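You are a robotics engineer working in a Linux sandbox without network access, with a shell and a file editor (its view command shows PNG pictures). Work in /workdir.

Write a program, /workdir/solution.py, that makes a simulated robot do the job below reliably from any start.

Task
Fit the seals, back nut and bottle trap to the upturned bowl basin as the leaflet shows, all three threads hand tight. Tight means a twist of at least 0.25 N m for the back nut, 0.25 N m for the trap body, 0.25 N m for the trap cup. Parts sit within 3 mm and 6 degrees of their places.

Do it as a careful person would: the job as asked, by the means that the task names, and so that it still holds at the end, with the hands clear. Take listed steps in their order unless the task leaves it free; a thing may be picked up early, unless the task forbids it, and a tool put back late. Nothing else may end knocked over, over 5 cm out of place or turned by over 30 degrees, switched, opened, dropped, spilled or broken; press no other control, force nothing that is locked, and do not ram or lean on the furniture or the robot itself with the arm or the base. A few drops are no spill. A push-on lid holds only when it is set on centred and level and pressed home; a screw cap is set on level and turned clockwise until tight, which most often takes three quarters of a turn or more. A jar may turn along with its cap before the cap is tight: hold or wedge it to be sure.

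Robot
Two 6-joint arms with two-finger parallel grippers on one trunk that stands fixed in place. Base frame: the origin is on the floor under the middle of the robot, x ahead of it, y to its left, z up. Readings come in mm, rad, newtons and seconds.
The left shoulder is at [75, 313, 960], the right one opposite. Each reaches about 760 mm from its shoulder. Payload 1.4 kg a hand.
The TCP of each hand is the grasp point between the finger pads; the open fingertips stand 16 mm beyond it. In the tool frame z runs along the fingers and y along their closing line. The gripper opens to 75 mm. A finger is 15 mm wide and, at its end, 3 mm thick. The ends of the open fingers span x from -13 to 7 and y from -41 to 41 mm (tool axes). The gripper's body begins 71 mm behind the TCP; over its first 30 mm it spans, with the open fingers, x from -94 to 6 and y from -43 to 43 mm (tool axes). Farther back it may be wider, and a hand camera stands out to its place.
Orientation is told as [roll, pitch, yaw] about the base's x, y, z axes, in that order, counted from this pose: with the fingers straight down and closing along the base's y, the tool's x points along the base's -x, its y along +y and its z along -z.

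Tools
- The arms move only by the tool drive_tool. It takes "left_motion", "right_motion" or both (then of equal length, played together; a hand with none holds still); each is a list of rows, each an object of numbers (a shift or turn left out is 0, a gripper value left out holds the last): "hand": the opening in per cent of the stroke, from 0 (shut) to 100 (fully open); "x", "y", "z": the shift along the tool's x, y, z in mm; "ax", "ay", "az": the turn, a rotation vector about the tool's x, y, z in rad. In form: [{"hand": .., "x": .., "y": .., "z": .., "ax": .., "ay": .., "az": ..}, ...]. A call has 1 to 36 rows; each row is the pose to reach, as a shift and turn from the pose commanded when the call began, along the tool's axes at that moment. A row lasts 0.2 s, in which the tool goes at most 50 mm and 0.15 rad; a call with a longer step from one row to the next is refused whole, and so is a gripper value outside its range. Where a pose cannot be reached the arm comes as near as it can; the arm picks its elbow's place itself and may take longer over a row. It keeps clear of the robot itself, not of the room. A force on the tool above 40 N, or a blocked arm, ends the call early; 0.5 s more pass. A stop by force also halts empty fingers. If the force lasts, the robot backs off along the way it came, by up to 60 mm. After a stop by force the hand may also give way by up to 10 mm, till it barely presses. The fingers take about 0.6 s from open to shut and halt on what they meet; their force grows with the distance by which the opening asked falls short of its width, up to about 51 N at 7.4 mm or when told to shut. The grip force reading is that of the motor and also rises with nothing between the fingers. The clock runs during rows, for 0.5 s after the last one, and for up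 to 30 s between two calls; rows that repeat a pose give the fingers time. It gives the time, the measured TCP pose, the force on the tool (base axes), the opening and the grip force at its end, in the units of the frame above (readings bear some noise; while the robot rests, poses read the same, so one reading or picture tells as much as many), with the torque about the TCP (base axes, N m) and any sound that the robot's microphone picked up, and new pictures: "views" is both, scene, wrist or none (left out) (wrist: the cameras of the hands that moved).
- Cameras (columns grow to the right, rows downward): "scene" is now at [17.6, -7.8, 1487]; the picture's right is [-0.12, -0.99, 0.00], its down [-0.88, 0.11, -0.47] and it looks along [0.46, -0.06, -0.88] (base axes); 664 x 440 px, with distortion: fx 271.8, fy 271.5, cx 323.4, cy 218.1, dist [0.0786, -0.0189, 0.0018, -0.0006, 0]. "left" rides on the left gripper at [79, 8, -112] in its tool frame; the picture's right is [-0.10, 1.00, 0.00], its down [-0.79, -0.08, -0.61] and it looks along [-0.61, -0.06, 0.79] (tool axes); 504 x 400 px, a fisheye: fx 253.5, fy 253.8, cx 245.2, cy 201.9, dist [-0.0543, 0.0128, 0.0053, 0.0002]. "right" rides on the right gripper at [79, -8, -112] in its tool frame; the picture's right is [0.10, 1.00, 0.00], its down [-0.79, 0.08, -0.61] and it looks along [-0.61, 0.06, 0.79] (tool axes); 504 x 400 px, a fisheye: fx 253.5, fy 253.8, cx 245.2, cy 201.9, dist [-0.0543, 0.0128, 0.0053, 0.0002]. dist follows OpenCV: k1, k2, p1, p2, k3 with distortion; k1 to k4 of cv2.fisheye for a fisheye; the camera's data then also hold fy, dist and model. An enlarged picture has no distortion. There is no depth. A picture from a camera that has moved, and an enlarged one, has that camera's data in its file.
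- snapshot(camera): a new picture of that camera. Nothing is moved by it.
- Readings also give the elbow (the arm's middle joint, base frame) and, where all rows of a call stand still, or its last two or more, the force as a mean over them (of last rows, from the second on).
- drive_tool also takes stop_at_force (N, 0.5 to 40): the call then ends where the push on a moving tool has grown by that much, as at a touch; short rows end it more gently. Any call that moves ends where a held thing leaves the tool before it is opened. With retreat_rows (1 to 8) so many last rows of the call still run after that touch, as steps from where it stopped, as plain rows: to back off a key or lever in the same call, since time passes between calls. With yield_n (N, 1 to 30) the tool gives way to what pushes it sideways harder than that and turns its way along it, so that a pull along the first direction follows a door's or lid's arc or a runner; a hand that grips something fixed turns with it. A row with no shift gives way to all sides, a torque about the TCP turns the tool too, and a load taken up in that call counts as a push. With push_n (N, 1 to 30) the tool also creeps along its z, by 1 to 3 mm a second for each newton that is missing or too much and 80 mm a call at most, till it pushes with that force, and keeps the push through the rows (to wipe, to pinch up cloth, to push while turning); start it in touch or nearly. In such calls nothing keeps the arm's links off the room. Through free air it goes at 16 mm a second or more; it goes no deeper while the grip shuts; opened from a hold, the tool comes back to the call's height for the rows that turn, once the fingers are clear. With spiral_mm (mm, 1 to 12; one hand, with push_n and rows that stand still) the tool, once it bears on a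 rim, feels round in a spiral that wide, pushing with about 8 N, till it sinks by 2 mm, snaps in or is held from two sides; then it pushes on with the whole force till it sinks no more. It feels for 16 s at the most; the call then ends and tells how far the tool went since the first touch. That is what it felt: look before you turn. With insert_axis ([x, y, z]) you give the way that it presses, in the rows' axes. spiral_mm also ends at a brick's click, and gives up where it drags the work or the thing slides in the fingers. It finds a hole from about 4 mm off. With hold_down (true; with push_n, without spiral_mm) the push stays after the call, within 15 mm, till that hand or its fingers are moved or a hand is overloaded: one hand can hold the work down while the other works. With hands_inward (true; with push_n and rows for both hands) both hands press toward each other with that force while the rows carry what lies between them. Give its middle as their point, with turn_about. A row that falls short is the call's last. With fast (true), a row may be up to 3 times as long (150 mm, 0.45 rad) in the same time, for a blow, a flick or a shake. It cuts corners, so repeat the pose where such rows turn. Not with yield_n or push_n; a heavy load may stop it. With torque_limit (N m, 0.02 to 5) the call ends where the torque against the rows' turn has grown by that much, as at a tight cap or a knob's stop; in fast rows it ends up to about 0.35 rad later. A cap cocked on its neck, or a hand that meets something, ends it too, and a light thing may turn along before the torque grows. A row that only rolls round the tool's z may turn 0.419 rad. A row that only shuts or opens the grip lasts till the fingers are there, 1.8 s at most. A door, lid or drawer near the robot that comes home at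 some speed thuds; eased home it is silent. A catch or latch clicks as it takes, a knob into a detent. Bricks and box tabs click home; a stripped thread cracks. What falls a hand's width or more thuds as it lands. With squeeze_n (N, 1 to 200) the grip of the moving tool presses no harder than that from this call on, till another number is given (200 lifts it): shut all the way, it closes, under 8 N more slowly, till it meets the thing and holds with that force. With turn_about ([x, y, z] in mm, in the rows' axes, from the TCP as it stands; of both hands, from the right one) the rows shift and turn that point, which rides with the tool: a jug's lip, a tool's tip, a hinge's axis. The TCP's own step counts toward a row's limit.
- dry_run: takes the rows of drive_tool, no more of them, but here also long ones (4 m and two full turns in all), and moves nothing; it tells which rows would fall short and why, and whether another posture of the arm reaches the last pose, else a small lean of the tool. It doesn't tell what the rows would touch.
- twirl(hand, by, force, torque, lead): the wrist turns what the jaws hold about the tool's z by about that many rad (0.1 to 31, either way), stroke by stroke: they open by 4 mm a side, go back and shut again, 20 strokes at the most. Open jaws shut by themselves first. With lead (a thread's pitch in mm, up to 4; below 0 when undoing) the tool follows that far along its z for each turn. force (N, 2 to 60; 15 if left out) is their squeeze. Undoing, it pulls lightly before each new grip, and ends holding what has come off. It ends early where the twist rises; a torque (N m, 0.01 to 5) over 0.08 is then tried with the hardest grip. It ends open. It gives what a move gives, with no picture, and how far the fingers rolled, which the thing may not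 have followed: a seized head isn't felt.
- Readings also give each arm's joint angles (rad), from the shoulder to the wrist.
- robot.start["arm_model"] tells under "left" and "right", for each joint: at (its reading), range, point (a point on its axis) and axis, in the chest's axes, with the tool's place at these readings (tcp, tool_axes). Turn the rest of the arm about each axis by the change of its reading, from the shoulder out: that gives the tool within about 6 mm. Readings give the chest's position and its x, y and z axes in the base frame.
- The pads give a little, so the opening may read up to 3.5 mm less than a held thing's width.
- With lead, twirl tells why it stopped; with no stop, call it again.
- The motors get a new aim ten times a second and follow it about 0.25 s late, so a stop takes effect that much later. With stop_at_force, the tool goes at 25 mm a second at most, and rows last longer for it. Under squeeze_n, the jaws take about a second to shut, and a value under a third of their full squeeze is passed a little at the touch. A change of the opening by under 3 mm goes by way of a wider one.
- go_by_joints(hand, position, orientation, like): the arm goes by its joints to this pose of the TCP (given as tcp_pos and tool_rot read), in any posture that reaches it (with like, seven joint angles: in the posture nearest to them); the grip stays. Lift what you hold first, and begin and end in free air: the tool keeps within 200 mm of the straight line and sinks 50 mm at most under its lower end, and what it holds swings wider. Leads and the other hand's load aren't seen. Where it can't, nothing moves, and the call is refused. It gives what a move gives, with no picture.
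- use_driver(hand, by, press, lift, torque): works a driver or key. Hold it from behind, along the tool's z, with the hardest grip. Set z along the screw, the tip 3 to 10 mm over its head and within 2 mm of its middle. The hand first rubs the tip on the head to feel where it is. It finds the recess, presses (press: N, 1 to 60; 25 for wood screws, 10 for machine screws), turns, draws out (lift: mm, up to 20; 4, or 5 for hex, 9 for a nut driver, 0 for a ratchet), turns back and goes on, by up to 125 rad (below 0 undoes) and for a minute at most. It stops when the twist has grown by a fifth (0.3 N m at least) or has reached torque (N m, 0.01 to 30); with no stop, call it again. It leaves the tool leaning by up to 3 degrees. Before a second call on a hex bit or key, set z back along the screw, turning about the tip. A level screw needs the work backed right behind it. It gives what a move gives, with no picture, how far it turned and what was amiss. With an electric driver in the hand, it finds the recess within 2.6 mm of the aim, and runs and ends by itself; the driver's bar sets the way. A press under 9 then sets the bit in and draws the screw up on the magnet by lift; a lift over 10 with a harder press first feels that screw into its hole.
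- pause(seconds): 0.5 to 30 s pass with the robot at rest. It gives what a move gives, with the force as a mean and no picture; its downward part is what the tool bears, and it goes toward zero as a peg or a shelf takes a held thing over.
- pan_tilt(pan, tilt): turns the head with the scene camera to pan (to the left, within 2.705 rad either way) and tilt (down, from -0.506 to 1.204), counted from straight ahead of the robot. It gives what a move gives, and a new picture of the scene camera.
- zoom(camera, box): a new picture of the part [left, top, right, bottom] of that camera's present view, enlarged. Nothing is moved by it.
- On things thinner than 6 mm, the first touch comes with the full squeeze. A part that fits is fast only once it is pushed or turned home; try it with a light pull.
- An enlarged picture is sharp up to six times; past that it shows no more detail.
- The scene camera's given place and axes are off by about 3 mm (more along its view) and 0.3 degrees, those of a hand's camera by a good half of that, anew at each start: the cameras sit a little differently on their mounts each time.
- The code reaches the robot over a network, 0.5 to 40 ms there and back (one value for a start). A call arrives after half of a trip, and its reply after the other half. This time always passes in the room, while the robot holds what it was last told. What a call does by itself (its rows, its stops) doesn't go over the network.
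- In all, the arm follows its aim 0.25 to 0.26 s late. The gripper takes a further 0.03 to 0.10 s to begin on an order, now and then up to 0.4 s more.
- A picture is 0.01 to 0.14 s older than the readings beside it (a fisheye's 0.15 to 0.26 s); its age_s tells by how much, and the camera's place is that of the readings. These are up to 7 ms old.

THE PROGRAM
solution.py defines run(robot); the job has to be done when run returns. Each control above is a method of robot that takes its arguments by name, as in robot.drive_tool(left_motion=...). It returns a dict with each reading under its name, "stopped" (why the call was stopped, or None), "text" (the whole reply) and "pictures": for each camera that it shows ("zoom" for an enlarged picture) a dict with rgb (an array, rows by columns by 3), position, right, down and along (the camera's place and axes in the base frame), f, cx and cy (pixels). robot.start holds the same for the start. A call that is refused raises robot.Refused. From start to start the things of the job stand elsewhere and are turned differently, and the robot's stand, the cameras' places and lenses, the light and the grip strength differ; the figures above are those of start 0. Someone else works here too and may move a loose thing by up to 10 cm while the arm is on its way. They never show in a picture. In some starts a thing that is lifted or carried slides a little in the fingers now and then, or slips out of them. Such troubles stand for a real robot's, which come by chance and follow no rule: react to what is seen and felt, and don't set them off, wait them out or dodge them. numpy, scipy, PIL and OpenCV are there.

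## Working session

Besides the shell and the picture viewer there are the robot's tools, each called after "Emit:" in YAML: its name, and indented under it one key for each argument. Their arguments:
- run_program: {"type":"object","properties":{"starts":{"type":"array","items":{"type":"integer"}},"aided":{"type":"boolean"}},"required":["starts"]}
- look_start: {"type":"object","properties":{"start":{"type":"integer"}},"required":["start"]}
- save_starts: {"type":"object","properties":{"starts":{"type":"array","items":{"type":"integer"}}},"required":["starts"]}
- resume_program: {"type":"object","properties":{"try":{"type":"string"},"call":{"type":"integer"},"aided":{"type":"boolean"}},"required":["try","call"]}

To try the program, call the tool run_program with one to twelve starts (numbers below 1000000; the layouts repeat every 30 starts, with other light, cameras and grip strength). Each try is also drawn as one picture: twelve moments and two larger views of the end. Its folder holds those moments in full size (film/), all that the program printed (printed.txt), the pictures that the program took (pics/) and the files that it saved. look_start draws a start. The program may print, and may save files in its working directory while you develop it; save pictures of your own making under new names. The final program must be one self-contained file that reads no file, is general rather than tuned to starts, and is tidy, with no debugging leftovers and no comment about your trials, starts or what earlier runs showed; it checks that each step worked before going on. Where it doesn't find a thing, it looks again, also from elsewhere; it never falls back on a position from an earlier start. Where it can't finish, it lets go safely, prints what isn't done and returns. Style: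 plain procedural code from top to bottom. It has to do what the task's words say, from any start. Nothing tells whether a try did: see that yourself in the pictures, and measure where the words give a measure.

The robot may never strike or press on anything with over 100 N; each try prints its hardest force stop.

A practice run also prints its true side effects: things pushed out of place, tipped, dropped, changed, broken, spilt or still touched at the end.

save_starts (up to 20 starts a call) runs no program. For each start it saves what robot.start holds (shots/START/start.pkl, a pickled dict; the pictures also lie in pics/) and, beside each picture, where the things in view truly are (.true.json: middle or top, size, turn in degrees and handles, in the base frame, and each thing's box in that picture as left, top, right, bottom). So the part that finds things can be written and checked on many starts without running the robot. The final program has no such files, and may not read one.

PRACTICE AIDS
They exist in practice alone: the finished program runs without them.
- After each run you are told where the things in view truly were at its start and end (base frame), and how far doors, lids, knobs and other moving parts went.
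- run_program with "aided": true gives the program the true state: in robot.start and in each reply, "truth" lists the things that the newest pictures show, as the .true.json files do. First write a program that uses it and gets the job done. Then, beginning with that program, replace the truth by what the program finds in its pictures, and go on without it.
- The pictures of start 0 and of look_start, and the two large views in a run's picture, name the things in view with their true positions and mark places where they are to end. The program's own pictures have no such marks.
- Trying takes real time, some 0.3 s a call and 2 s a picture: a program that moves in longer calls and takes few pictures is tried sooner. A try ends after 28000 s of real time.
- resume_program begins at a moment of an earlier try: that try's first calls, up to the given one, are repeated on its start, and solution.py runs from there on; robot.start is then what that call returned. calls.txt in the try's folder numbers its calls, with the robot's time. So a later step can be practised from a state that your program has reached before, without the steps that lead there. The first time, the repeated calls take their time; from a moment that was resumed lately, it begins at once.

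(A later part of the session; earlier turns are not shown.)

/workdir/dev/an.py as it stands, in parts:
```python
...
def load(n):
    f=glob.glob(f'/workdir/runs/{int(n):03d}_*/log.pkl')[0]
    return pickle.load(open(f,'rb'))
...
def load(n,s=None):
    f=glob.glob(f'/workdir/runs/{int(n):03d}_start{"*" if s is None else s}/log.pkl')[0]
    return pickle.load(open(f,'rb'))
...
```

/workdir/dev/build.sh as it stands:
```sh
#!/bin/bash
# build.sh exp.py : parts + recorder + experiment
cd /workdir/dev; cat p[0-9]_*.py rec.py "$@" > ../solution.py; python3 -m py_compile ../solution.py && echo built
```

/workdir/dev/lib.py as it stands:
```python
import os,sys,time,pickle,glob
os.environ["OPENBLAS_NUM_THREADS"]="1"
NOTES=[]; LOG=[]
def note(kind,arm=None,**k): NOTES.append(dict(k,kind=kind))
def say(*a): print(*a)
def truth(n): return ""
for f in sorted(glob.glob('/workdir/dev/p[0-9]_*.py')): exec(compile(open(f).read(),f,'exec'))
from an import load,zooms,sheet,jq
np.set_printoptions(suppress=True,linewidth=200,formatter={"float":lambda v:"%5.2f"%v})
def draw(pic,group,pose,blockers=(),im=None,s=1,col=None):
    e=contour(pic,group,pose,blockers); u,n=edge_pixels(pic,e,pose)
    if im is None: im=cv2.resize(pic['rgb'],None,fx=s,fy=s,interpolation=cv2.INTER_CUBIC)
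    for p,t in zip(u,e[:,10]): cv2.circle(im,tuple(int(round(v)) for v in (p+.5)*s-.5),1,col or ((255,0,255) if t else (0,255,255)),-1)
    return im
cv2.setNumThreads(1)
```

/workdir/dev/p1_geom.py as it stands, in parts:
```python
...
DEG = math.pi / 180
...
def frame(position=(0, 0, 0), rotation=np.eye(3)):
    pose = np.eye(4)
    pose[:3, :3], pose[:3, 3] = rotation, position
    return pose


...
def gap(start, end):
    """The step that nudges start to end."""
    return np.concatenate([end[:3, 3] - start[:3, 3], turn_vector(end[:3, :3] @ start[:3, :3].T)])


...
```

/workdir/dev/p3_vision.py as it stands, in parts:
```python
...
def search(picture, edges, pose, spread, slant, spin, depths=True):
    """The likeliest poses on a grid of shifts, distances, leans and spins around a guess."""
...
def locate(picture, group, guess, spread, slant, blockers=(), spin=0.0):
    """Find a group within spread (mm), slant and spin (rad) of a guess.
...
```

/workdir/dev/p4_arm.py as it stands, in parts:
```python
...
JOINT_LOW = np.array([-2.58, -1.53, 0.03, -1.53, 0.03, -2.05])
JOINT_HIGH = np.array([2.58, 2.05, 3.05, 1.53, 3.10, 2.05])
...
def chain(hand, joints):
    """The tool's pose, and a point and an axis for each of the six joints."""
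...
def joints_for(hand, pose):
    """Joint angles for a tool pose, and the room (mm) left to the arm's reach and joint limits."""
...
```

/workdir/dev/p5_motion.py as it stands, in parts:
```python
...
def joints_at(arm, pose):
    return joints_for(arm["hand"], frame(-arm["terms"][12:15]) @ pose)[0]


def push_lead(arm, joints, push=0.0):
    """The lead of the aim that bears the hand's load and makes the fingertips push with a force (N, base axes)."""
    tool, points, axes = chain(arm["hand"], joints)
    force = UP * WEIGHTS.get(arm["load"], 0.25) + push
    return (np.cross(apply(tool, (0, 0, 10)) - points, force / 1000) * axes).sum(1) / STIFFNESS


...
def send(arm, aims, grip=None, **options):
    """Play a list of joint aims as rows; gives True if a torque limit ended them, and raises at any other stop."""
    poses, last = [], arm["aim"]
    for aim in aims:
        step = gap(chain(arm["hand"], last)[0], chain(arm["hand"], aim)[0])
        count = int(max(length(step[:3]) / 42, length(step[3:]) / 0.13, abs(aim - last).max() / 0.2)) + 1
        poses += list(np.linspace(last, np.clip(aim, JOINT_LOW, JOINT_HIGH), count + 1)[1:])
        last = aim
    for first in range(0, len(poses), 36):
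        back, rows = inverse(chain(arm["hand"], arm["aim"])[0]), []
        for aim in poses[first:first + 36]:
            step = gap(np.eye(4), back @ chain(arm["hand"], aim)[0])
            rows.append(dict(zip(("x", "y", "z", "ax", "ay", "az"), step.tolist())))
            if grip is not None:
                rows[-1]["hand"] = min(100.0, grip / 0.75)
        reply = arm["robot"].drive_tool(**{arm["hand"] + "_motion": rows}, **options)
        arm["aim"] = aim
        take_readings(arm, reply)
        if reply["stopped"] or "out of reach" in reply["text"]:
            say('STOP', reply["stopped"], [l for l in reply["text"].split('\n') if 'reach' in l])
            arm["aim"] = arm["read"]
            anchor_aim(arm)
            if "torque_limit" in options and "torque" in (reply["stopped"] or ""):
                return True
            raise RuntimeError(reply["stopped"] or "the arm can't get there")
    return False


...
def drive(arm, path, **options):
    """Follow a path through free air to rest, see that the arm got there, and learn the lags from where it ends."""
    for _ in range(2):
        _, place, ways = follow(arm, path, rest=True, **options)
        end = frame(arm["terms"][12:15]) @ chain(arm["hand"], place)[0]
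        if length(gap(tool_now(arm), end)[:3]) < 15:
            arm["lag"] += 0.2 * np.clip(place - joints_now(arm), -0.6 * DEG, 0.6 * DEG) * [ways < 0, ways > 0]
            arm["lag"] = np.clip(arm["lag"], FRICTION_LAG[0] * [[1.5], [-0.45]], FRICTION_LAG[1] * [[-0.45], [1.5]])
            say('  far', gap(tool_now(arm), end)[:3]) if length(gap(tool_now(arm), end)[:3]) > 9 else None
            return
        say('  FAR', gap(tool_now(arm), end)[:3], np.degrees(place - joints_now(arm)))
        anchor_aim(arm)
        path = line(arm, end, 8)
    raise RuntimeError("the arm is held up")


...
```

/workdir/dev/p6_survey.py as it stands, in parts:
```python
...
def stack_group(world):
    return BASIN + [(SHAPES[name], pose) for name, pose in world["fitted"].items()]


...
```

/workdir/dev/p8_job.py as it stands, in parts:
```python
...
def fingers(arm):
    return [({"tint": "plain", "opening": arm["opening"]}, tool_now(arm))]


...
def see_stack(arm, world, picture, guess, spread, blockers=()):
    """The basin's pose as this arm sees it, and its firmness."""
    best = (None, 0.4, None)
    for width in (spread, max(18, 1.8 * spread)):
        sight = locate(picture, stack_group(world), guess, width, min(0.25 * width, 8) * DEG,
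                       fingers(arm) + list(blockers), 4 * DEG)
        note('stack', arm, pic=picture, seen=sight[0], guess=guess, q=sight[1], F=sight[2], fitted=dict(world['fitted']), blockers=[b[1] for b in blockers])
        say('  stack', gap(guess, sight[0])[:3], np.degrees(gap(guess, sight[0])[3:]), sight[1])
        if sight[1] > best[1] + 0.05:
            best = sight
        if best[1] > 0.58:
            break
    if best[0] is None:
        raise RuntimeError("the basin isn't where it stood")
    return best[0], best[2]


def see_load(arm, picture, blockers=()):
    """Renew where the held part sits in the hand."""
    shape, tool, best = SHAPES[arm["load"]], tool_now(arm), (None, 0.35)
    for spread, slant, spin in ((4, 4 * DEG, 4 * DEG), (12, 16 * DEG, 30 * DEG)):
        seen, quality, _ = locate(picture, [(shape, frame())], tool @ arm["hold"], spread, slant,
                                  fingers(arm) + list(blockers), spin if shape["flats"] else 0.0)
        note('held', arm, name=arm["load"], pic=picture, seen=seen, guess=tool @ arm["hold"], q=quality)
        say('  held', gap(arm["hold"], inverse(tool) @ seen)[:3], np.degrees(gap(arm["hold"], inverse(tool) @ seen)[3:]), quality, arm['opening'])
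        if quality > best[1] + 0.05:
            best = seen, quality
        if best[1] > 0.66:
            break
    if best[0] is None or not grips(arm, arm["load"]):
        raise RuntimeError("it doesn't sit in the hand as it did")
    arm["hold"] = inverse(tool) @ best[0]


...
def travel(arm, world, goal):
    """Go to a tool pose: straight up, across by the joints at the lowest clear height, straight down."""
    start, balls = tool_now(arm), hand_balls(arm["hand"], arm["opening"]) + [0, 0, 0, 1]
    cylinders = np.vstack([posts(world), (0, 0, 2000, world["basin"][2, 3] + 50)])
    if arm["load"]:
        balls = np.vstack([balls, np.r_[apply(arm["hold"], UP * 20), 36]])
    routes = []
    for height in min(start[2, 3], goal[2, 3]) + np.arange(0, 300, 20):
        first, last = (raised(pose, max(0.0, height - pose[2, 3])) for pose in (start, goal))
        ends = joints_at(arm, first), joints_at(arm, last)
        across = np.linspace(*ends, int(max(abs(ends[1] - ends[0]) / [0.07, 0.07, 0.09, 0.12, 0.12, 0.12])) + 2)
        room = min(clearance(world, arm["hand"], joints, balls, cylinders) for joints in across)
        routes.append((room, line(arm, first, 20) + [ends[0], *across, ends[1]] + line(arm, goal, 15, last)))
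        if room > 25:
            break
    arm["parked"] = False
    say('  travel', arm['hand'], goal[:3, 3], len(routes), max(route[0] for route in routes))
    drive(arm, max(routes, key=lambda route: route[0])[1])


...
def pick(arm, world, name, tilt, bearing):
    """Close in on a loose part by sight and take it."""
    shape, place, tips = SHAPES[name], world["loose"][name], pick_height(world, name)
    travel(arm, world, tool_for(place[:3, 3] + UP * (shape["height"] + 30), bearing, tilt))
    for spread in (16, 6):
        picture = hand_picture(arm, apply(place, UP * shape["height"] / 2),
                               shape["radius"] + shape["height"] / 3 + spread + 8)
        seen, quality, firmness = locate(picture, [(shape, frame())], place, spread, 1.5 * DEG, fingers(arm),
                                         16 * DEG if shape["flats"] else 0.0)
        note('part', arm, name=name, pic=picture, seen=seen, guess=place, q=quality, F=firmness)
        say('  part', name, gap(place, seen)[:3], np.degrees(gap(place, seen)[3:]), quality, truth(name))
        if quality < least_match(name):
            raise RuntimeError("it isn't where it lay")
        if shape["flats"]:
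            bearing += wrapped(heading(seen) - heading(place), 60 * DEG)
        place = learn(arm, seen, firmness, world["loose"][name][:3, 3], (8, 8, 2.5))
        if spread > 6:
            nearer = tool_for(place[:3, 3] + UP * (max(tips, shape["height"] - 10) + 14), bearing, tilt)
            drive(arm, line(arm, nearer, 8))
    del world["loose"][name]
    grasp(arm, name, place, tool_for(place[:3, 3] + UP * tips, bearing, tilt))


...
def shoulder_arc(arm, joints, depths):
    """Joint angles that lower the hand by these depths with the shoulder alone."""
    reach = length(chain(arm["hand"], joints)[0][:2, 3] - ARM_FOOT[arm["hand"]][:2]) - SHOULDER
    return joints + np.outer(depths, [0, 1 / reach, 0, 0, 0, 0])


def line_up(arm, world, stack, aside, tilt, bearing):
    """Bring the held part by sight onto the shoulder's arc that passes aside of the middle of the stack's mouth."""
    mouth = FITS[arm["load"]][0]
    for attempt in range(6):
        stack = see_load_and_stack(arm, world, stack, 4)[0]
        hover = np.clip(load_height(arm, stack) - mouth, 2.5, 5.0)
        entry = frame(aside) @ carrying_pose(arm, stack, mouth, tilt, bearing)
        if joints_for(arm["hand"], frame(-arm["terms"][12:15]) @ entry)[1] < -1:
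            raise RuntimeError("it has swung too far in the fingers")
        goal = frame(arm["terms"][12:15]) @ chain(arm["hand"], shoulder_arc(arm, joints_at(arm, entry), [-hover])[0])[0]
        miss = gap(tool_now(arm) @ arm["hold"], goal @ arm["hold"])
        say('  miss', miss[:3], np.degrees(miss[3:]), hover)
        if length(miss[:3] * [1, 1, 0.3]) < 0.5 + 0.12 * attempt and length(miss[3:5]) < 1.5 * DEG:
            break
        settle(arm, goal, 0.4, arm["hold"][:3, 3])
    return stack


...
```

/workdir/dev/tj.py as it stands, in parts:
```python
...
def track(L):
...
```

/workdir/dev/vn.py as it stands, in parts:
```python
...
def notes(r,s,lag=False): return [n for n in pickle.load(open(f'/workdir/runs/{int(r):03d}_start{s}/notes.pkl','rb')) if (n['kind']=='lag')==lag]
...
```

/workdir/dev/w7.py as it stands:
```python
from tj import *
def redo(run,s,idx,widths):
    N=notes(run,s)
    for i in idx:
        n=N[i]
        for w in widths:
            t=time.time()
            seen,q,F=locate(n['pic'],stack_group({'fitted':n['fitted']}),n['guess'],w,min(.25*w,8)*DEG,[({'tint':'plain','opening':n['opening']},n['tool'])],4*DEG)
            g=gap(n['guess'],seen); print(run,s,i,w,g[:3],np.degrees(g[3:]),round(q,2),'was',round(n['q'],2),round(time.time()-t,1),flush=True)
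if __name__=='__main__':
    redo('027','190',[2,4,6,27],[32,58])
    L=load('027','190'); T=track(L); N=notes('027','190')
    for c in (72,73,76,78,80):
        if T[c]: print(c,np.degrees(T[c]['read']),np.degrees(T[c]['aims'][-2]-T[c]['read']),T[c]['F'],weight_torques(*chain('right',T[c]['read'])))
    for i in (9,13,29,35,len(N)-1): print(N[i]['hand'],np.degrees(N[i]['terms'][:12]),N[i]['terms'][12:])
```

View /workdir/pics/a.png

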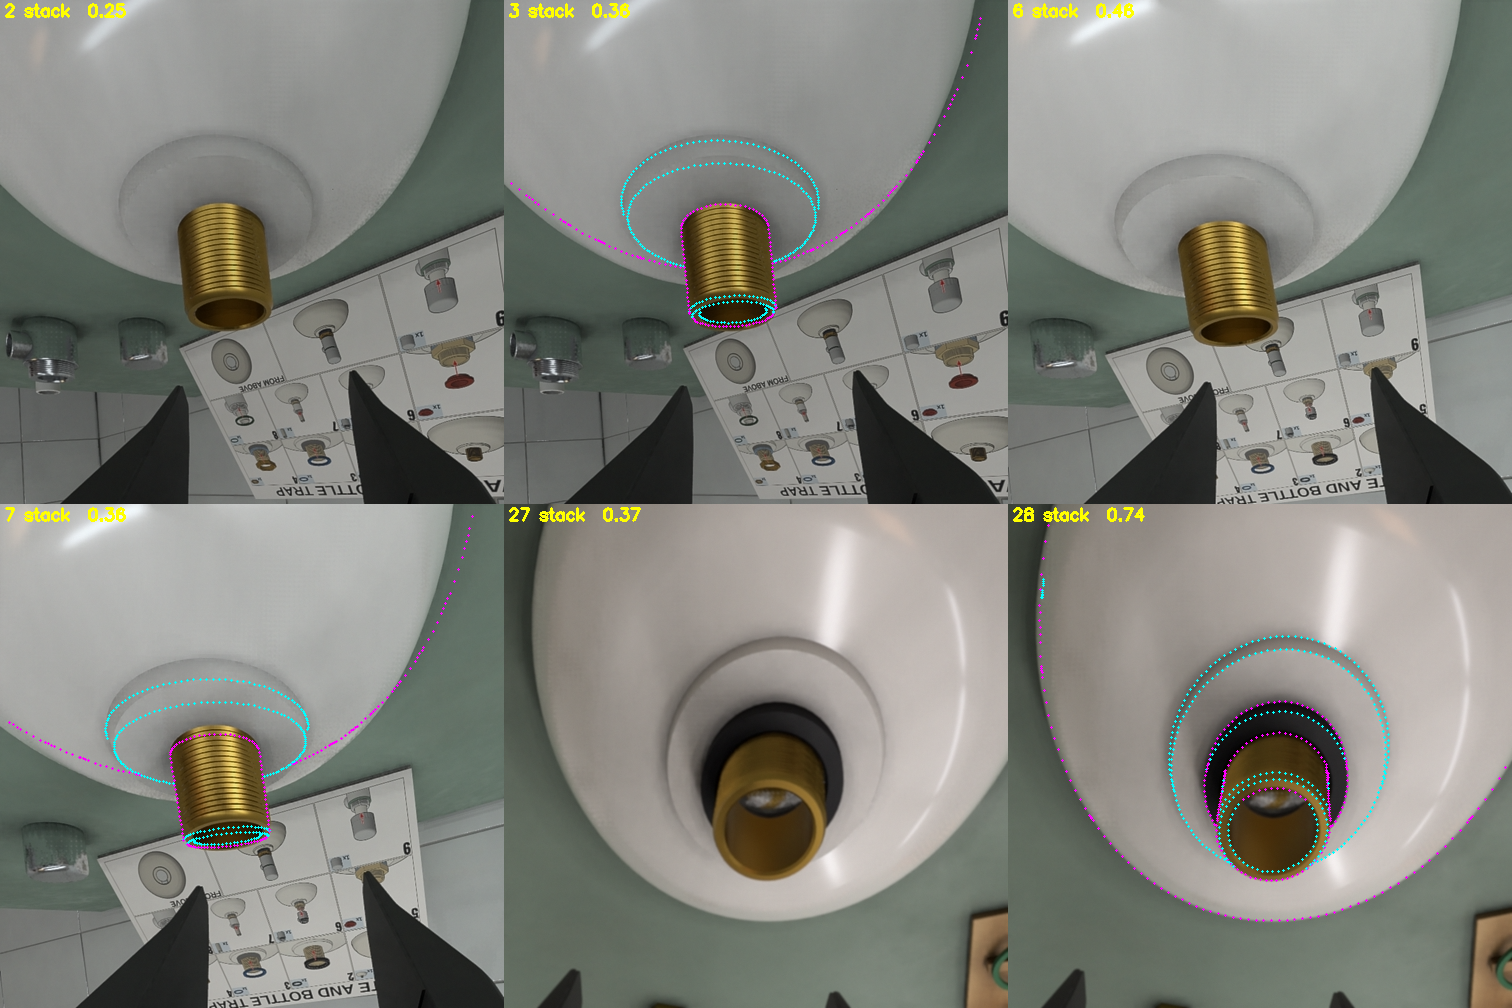

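```bash
cd /workdir/dev && cat > w8.py <<'E'
from w7 import *
for run,s,idx in (('027','190',[2,4,6]),('019','190',[2,4,6]),('019','209',None)):
    N=notes(run,s)
    if idx is None: idx=[i for i,n in enumerate(N) if n['kind']=='stack' and n['q']<.45][:1]
    for i in idx:
        n=N[i]; G=stack_group({'fitted':n['fitted']}); B=[({'tint':'plain','opening':n['opening']},n['tool'])]
        seen=n['guess']; o=[]
        for w,sl in ((40,6),(16,8),(16,8)):
            t=time.time(); seen,q,F=locate(n['pic'],G,seen,w,sl*DEG,B,4*DEG); o.append((round(float(q),2),round(time.time()-t)))
        g=gap(n['guess'],seen); print(run,s,i,g[:3],np.degrees(g[3:]),o,flush=True)
E
python3 w8.py; cd ../runs; python3 - <<'E'
import glob,re,numpy as np
for f in sorted(glob.glob('019_*/trace.txt')+glob.glob('027_*/trace.txt')):
    o=[]; prev=''; k=0
    for l in open(f):
        if ' fingers ' in l: k=3; o.append('|')
        m=re.search(r' (stack|part [a-z ]+) \[(.*?)\] \[(.*?)\] (\S+)',l)
        if m:
            d=np.linalg.norm([float(x) for x in m[2].split()]); a=np.linalg.norm([float(x) for x in m[3].split()][:2])
            if m[1]=='stack' and k>0: o.append(f'{d:.0f}/{a:.1f}'); k-=1
            elif m[1]!='stack' and 'travel' in prev: o.append(f'p{d:.0f}' if float(m[4])>.5 else 'p?')
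        prev=l
    print(f[:12],' '.join(o)[:170])
E
```

```text
027 190 2 [ 2.09 -34.34 34.47] [-6.61 -4.25  0.18] [(0.82, 7), (0.84, 1), (0.84, 1)]
027 190 4 [ 6.71 -34.33 33.33] [-6.40 -5.14 -0.03] [(0.51, 6), (0.81, 1), (0.81, 1)]
027 190 6 [-1.37 -36.50 31.98] [-6.93 -3.45  0.20] [(0.59, 6), (0.85, 1), (0.85, 1)]
019 190 2 [ 2.68 -33.59 33.82] [-6.54 -4.18  0.15] [(0.84, 3), (0.84, 1), (0.84, 1)]
019_start181 | 14/2.0 2/0.1 2/0.3 p4 | 8/2.5 4/0.4 2/0.3 p3 p7 p2 p7 p1 p3 p3 p5
019_start185 | 11/3.1 5/0.7 2/1.3 p? p5 p2 p4 | 4/3.4 2/0.8 2/0.7 p4 p3 p5 p6 p3
019_start188 | 3/1.9 6/0.2 2/0.3 p?
019_start190 | 9/6.0 39/5.8 | 33/4.1 38/3.4 | 33/3.4 37/2.6 | 36/5.3 37/2.3 | 34/3.8 36/3.7
019_start193 | 10/1.7 2/0.2 3/0.6 p7
019_start194 | 31/4.6 1/0.3 3/0.0 p10 | 15/2.4 6/1.5 5/0.6 p3 p5 p5 p2 p3 p2 p4 p2 p4
019_start199 | 9/3.2 2/0.7 2/0.4 p7 p7 | 10/3.5 4/1.3 4/0.6 p1 p5 p3 p21 p3 p2 p6
019_start201 | 8/1.0 2/0.2 2/0.3 p5 p1 | 8/1.7 2/0.3 2/0.1 p3 p1 p3 p6 p4 p4
019_start204 | 22/3.8 6/2.0 6/1.9 p5 p8 p4 | 25/3.8 4/0.5 3/0.4 p5 p5 p5 p2 p3
019_start206 | 24/3.5 4/1.0 3/0.4 p7 p9 | 3/2.6 5/0.6 5/1.1 p? p3 p2 p1 p2 p2 p3 | p4 | p3 | p3 |
019_start207 | 15/1.8 3/0.3 2/0.1 p5 p4 p2 | 13/4.3 7/1.6 3/0.2 p1 p2 p5 p3 p4
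019_start209 | 23/3.2 3/0.2 3/0.2 p5 | 25/4.7 25/4.1 | 24/3.3 8/2.5 5/1.5 p13 |
027_start181 | 14/2.1 1/0.2 2/0.2 p4 p9 | 9/2.6 5/0.5 1/0.3 p? p3
027_start190 | 38/5.0 42/0.9 | 40/7.2 41/4.1 | 47/6.1 44/5.5 12/4.3 p17 | 13/3.5 2/0.4 19/1.7 p? p15 p10
027_start193 | 12/1.8 2/0.2 3/0.3 p8 p4 p5
027_start194 | 32/4.6 1/0.3 3/0.1 p10 | 14/2.3 6/1.7 3/0.4 p? p3 p6 p8 p4
027_start199 | 10/3.2 3/0.9 1/0.3 p6 p6 | 9/3.5 3/1.2 3/0.5 p2
027_start204 | 21/3.4 22/2.6 6/1.9 p7 p6 p5
027_start206 | 23/3.3 5/1.1 3/0.6 p5 p9 | 5/2.6 6/0.8 1/0.5 p? p4
027_start209 | 22/3.1 3/0.2 3/0.4 p5 p5 p4 p4
027_start211 | 11/2.1 1/0.3 2/0.1 p7 p7 | 10/2.8 4/1.0 3/0.1 p4
027_start218 | 2/2.0 5/0.4 2/0.3 p7 p6 | 7/2.8 4/1.1 2/0.3 p5
027_start223 | 13/1.6 3/0.2 1/0.2 p5 p3 p2
027_start227 | 18/2.5 5/0.6 2/0.4 p3 p3 p2Traceback (most recent call last):
  File "/workdir/dev/w8.py", line 6, in <module>
    n=N[i]; G=stack_group({'fitted':n['fitted']}); B=[({'tint':'plain','opening':n['opening']},n['tool'])]
                                    ~^^^^^^^^^^
KeyError: 'fitted'
```

```bash
cd /workdir/dev && sed -n '/# relay/,/## done/p' ../runs/027_start209/trace.txt | cut -c1-200 | head -34; python3 - <<'E'
from tj import *
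L=load('027','209'); T=track(L)
for c in (100,101):
    if T[c]: print(c); print(np.degrees(T[c]['aims'])); print(np.degrees(T[c]['read']))
print(np.degrees(JOINT_LOW),np.degrees(JOINT_HIGH))
print([ (j['at'],j['range']) for j in L[0][2]['arm_model']['left']['joints']] if 'joints' in L[0][2]['arm_model']['left'] else L[0][2]['arm_model']['left'])
E
```

```text
154s c78 n28 # relay slip washer left [-25.00 -19.04 70.00] [485.00 245.00 718.31]
154s c78 n28   travel left [215.51 257.40 782.29] 9 36.31
169s c80 n29   part slip washer [-4.52 0.75 1.66] [-0.08 0.06 -0.00] 0.73 T[212.0, 258.0] z15 yaw-46 tilt0
171s c82 n30   part slip washer [-0.77 -0.13 -0.14] [-0.20 -0.03 -0.00] 0.76 T[212.0, 258.0] z15 yaw-46 tilt0
183s c90 n30   grip 55.70 51.50
185s c92 n31   held [0.43 -0.02 0.01] [-0.35 -0.39 -0.16] 0.63 55.70
185s c92 n32   held [-0.01 -0.43 0.65] [-5.38 -3.02 -2.48] 0.68 55.70
185s c92 n32   travel left [486.33 248.93 747.81] 11 34.50
199s c95 n32     sink 0.00 18.77 6.17
201s c96 n32     sink 0.00 6.17 3.42
203s c97 n32     sink 1.00 3.42 2.84
206s c100 n32   set down [485.00 245.00 718.31] [488.99 244.62 722.61] T[491.0, 241.0] z0 yaw44 tilt0
206s c100 n32 # slip washer 0.82 left [30.00 -10.00 -30.00]
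206s c100 n32   travel left [484.95 245.33 769.66] 12 29.05
212s c101 n32 STOP None ['left hand out of reach, approached as far as the arm can: row 16 (row 16: joint 4 at its end (1 is at the shoulder); short by 16.0 mm and 0.052 rad)']
212s c102 n32 ## FAILED fit slip washer the arm can't get there
215s c105 n32   travel left [230.43 500.25 1006.00] 4 31.50
223s c115 n34 survey 0.10 [521.75 26.09 719.13] [('slip wa', array([493.00, 242.00, 719.00]), 0.59), ('back nu', array([286.00, 37.00, 719.00]), 0.88), ('stepped', array([264.00, 203.00, 734.00]), 0.7
223s c115 n34 # slip washer 0.82 left [30.00 -10.00 -30.00]
223s c115 n34   travel left [488.60 242.79 770.49] 4 44.86
250s c117 n35   part slip washer [-1.84 3.25 -1.89] [0.34 -0.05 -0.00] 0.86 T[491.0, 241.0] z0 yaw44 tilt0
253s c119 n36   part slip washer [-0.14 -0.35 0.04] [-0.10 -0.10 -0.00] 0.90 T[491.0, 241.0] z0 yaw44 tilt0
256s c121 n36   grip 54.60 50.70
259s c123 n37   held [0.29 -0.02 0.02] [-0.05 0.03 0.03] 0.92 54.60
259s c123 n37   travel left [518.12 28.33 873.18] 8 31.06
265s c125 n38   stack [1.46 1.15 0.11] [-0.35 -0.10 0.80] 0.77
265s c125 n39   held [-0.98 0.03 0.85] [-0.11 -0.07 0.07] 0.85 54.40
270s c128 n40   stack [-1.62 -1.34 -0.17] [0.10 0.15 0.76] 0.76
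270s c128 n41   held [0.07 -0.02 -0.18] [0.00 0.15 -0.00] 0.85 54.40
270s c128 n41   miss [-1.10 -2.10 -0.86] [-0.17 -0.10 -0.16] 5.00
278s c135 n42   stack [-0.56 -0.44 -0.02] [-0.04 0.05 0.65] 0.77
278s c135 n43   held [-0.01 0.01 0.01] [-0.01 -0.01 0.01] 0.86 54.40
278s c135 n43   miss [-0.24 -0.32 -0.89] [0.36 -0.38 0.26] 5.00
278s c135 n43   truth T[520.0, 25.0] z120 yaw26 tilt1
100
[[ 5.73 65.14 68.76 55.26 112.70 -62.50]
 [ 5.73 65.14 68.76 55.26 112.70 -62.50]
 [ 5.73 65.14 68.76 55.26 112.70 -62.50]
 [ 5.73 65.14 68.76 55.26 112.70 -62.50]]
[ 5.90 64.69 68.98 54.72 113.48 -62.51]
101
[[ 5.73 63.40 69.73 55.50 113.24 -62.50]
 [ 5.73 61.00 69.94 57.73 113.24 -62.50]
 [ 5.73 58.77 68.08 60.09 113.24 -62.50]
 [ 5.73 56.72 67.58 62.63 113.24 -62.50]
 [ 5.73 54.86 66.72 65.34 113.24 -62.50]
 [ 5.73 53.20 65.49 68.22 113.24 -62.50]
 [ 5.73 51.77 63.86 71.28 113.24 -62.50]
 [ 5.73 50.57 61.81 74.52 113.24 -62.50]
 [ 5.73 49.64 59.29 77.97 113.24 -62.50]
 [ 5.73 49.01 56.24 81.64 113.24 -62.50]
 [ 5.73 48.74 52.55 85.59 113.24 -62.50]
 [ 5.73 51.40 48.05 87.66 113.24 -62.50]
 [ 5.73 52.22 42.37 87.66 113.24 -62.50]
 [ 5.73 52.22 42.37 87.66 113.24 -62.50]
 [ 5.73 52.22 42.37 87.66 113.24 -62.50]
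 [ 5.03 49.29 45.60 91.22 112.02 -59.28]
 [ 4.33 46.35 48.83 87.66 110.81 -56.07]
 [ 3.69 44.66 51.20 85.45 109.79 -53.14]
 [ 3.06 42.96 53.57 82.89 108.76 -50.20]
 [ 2.42 41.26 55.94 80.34 107.74 -47.26]
 [ 1.78 39.56 58.31 77.79 106.72 -44.32]
 [ 1.15 37.86 60.68 75.23 105.70 -41.39]
 [ 0.51 36.16 63.05 72.68 104.68 -38.45]
 [-0.12 34.47 65.42 70.12 103.65 -35.51]
 [-0.76 32.77 67.79 67.57 102.63 -32.57]
 [-1.39 31.07 70.16 65.02 101.61 -29.64]
 [-2.03 29.37 72.54 62.46 100.59 -26.70]
 [-2.66 27.66 74.91 59.91 99.56 -23.76]
 [-3.30 25.96 77.28 57.35 98.54 -20.82]
 [-3.94 24.26 79.65 54.80 97.52 -17.89]
 [-4.57 22.56 82.02 52.24 96.50 -14.95]
 [-5.21 20.86 84.39 49.69 95.48 -12.01]
 [-5.84 19.16 86.76 47.14 94.45 -9.07]
 [-6.48 17.46 89.13 44.58 93.43 -6.14]
 [-7.11 15.75 91.50 42.03 92.41 -3.20]
 [-7.75 14.05 93.87 39.48 91.39 -0.26]]
[ 5.67 50.71 44.00 84.80 113.42 -61.99]
[-147.82 -87.66  1.72 -87.66  1.72 -117.46] [147.82 117.46 174.75 87.66 177.62 117.46]
{'at': [0.41137, 0.0658, 0.0, 1.58214, 1.494, 1.55823, 0.40701], 'range': [[-2.58309, 3.01942], [-1.53589, 2.05949], [0.0, 0.0], [0.03491, 3.05433], [-1.53589, 1.53589], [0.03491, 3.10669], [-2.05949, 2.05949]], 'point': [[60.0, 300.0, -40.9], [78.3, 292.0, 0.0], [78.3, 292.0, 0.0], [94.2, 285.0, 263.4], [322.4, 185.5, 304.4], [358.5, 169.7, 230.4], [322.1, 185.1, 195.1]], 'axis': [[0.0, 0.0, -1.0], [0.3999, 0.9165, 0.0], [0.0, 0.0, 0.0], [0.3999, 0.9165, 0.0], [0.3999, 0.9165, 0.0], [0.9165, -0.3999, -0.0004], [0.0054, 0.0113, 0.9999]], 'slides': [False, False, False, False, False, False, False], 'tcp': [277.4, 183.8, 64.3], 'tool_axes': [[-1.0, 0.0044, 0.0053], [0.0043, 0.9999, -0.0113], [-0.0054, -0.0113, -0.9999]]}
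```

```bash
cd /workdir/dev && cat > ed.py <<'E'
def sub(f,a,b,n=1):
    s=open(f).read(); assert s.count(a)==n,(f,a,s.count(a)); open(f,'w').write(s.replace(a,b))
def between(f,a,b,new):
    s=open(f).read(); i=s.index(a); j=s.index(b,i); open(f,'w').write(s[:i]+new+s[j:])
E
python3 - <<'E'
from ed import *
f='p5_motion.py'
sub(f,'''    for aim in aims:
        step = gap(chain(arm["hand"], last)[0]''','''    for aim in np.clip(aims, JOINT_LOW, JOINT_HIGH):
        step = gap(chain(arm["hand"], last)[0]''')
sub(f,'np.linspace(last, np.clip(aim, JOINT_LOW, JOINT_HIGH), count + 1)','np.linspace(last, aim, count + 1)')
sub(f,'''def push_lead(''','''def room_at(arm, pose):
    return joints_for(arm["hand"], frame(-arm["terms"][12:15]) @ pose)[1]


def tool_at(arm, joints):
    return frame(arm["terms"][12:15]) @ chain(arm["hand"], joints)[0]


def push_lead(''')
sub(f,'''        end = frame(arm["terms"][12:15]) @ chain(arm["hand"], place)[0]
''','''        end = tool_at(arm, place)
''')
f='p8_job.py'
sub(f,'''        if joints_for(arm["hand"], frame(-arm["terms"][12:15]) @ entry)[1] < -1:''','''        if room_at(arm, entry) < -1:''')
sub(f,'''        goal = frame(arm["terms"][12:15]) @ chain(arm["hand"], shoulder_arc(arm, joints_at(arm, entry), [-hover])[0])[0]''',
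'''        goal = tool_at(arm, shoulder_arc(arm, joints_at(arm, entry), [-hover])[0])''')
sub(f,'''        ends = joints_at(arm, first), joints_at(arm, last)
''','''        if routes and min(room_at(arm, first), room_at(arm, last)) < min(0, room_at(arm, start), room_at(arm, goal)):
            break
        ends = joints_at(arm, first), joints_at(arm, last)
''')
between(f,'    best = (None, 0.4, None)\n','def see_load(','''    best, wide = (guess, 0.0, None), max(20, 1.6 * spread)
    for start, width, slant in ((guess, spread, min(spread / 4, 6)), (guess, wide, min(wide / 4, 6)), (None, 16, 8)):
        sight = locate(picture, stack_group(world), best[0] if start is None else start, width, slant * DEG,
                       fingers(arm) + list(blockers), 4 * DEG)
        note('stack', arm, pic=picture, seen=sight[0], guess=guess, q=sight[1], F=sight[2], fitted=dict(world['fitted']), blockers=[b[1] for b in blockers])
        say('  stack', gap(guess, sight[0])[:3], np.degrees(gap(guess, sight[0])[3:]), sight[1])
        if sight[1] > best[1] + 0.05:
            best = sight
        if best[1] > 0.62:
            break
    if best[1] < 0.45:
        raise RuntimeError("the basin isn't where it stood")
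    return best[0], best[2]


''')
sub(f,'for spread in (16, 6):','for spread in (26, 6):')
E
python3 stub.py v 29 | grep -E "travel|#|room" | sed -n 6,16p; sed -n 1,60p /workdir/runs/027_start194/trace.txt | grep -n -B3 -A3 FAILED | cut -c1-200; grep -h ' stack ' /workdir/runs/019_*/trace.txt | awk '{print $NF}' | sort -n | awk '{a[NR]=$1} END{print NR; for(i=1;i<=60;i+=3) printf "%s ",a[i]; print a[int(NR/10)], a[int(NR/2)]}'
```

```text
14   travel left [516.83 26.61 879.64] 8 40.00444487402581
26   travel left [516.45 27.05 878.36] 5 42.29182350971041
27 ## done fit thick seal 
27 # relay slip washer left [-25.00 -19.00 70.00] [415.00 175.00 725.00]
27   travel left [214.83 257.02 788.98] 7 25.393475519434645
32   travel left [416.43 178.00 754.96] 10 29.517022013265787
40 # slip washer 0.8153724508416481 left [30.00 -10.00 -30.00]
40   travel left [411.13 175.69 776.36] 7 34.63922086454977
46   travel left [516.87 26.69 879.63] 8 40.0026386745709
57   travel left [516.45 27.05 878.36] 4 31.296442181399357
58 ## done fit slip washer 
29-131s c47 n10   stack [0.91 2.40 1.90] [0.11 -0.34 0.01] 0.86
30-131s c47 n10   travel right [411.28 -151.18 783.24] 4 25.82
31-138s c49 n11   part thick seal [0.91 13.23 5.11] [0.18 0.04 -0.00] 0.14 T[438.0, -84.0] z0 yaw152 tilt0
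32:138s c49 n11 ## FAILED fit thick seal it isn't where it lay
33-142s c53 n11   travel right [230.43 -500.25 1006.00] 4 44.19
34-156s c66 n17 survey -0.35 [587.32 -147.38 727.33] [('thick s', array([440.00, -80.00, 727.00]), 0.92), ('slip wa', array([562.00, 199.00, 742.00]), 0.75), ('back nu', array([714.00, 220.00, 727.00]
35-156s c66 n17 # thick seal 0.58 right [30.00 -10.00 20.00]
659
0.14 0.18 0.23 0.26 0.33 0.47 0.48 0.49 0.50 0.51 0.51 0.52 0.52 0.53 0.53 0.54 0.54 0.54 0.55 0.55 0.56 0.73
```

```bash
cd /workdir/dev && python3 - <<'E'
from ed import *
sub('p8_job.py','if best[1] > 0.62:','if best[1] > 0.5 + 0.006 * spread:')
E
cat > ok.py <<'E'
# ok.py run : summary from traces
import glob,sys,re
for f in sorted(glob.glob(f'/workdir/runs/{sys.argv[1]}_*/trace.txt')):
    T=open(f).read().split('\n'); d=[l for l in T if '## done' in l]
    print(f.split('/')[-2],len(d),d[-1].split()[:2] if d else '',T[-2],[re.sub(r' n\d+ ## FAILED','',l)[:110] for l in T if 'FAILED' in l])
E
./build.sh
```

```text
built
```

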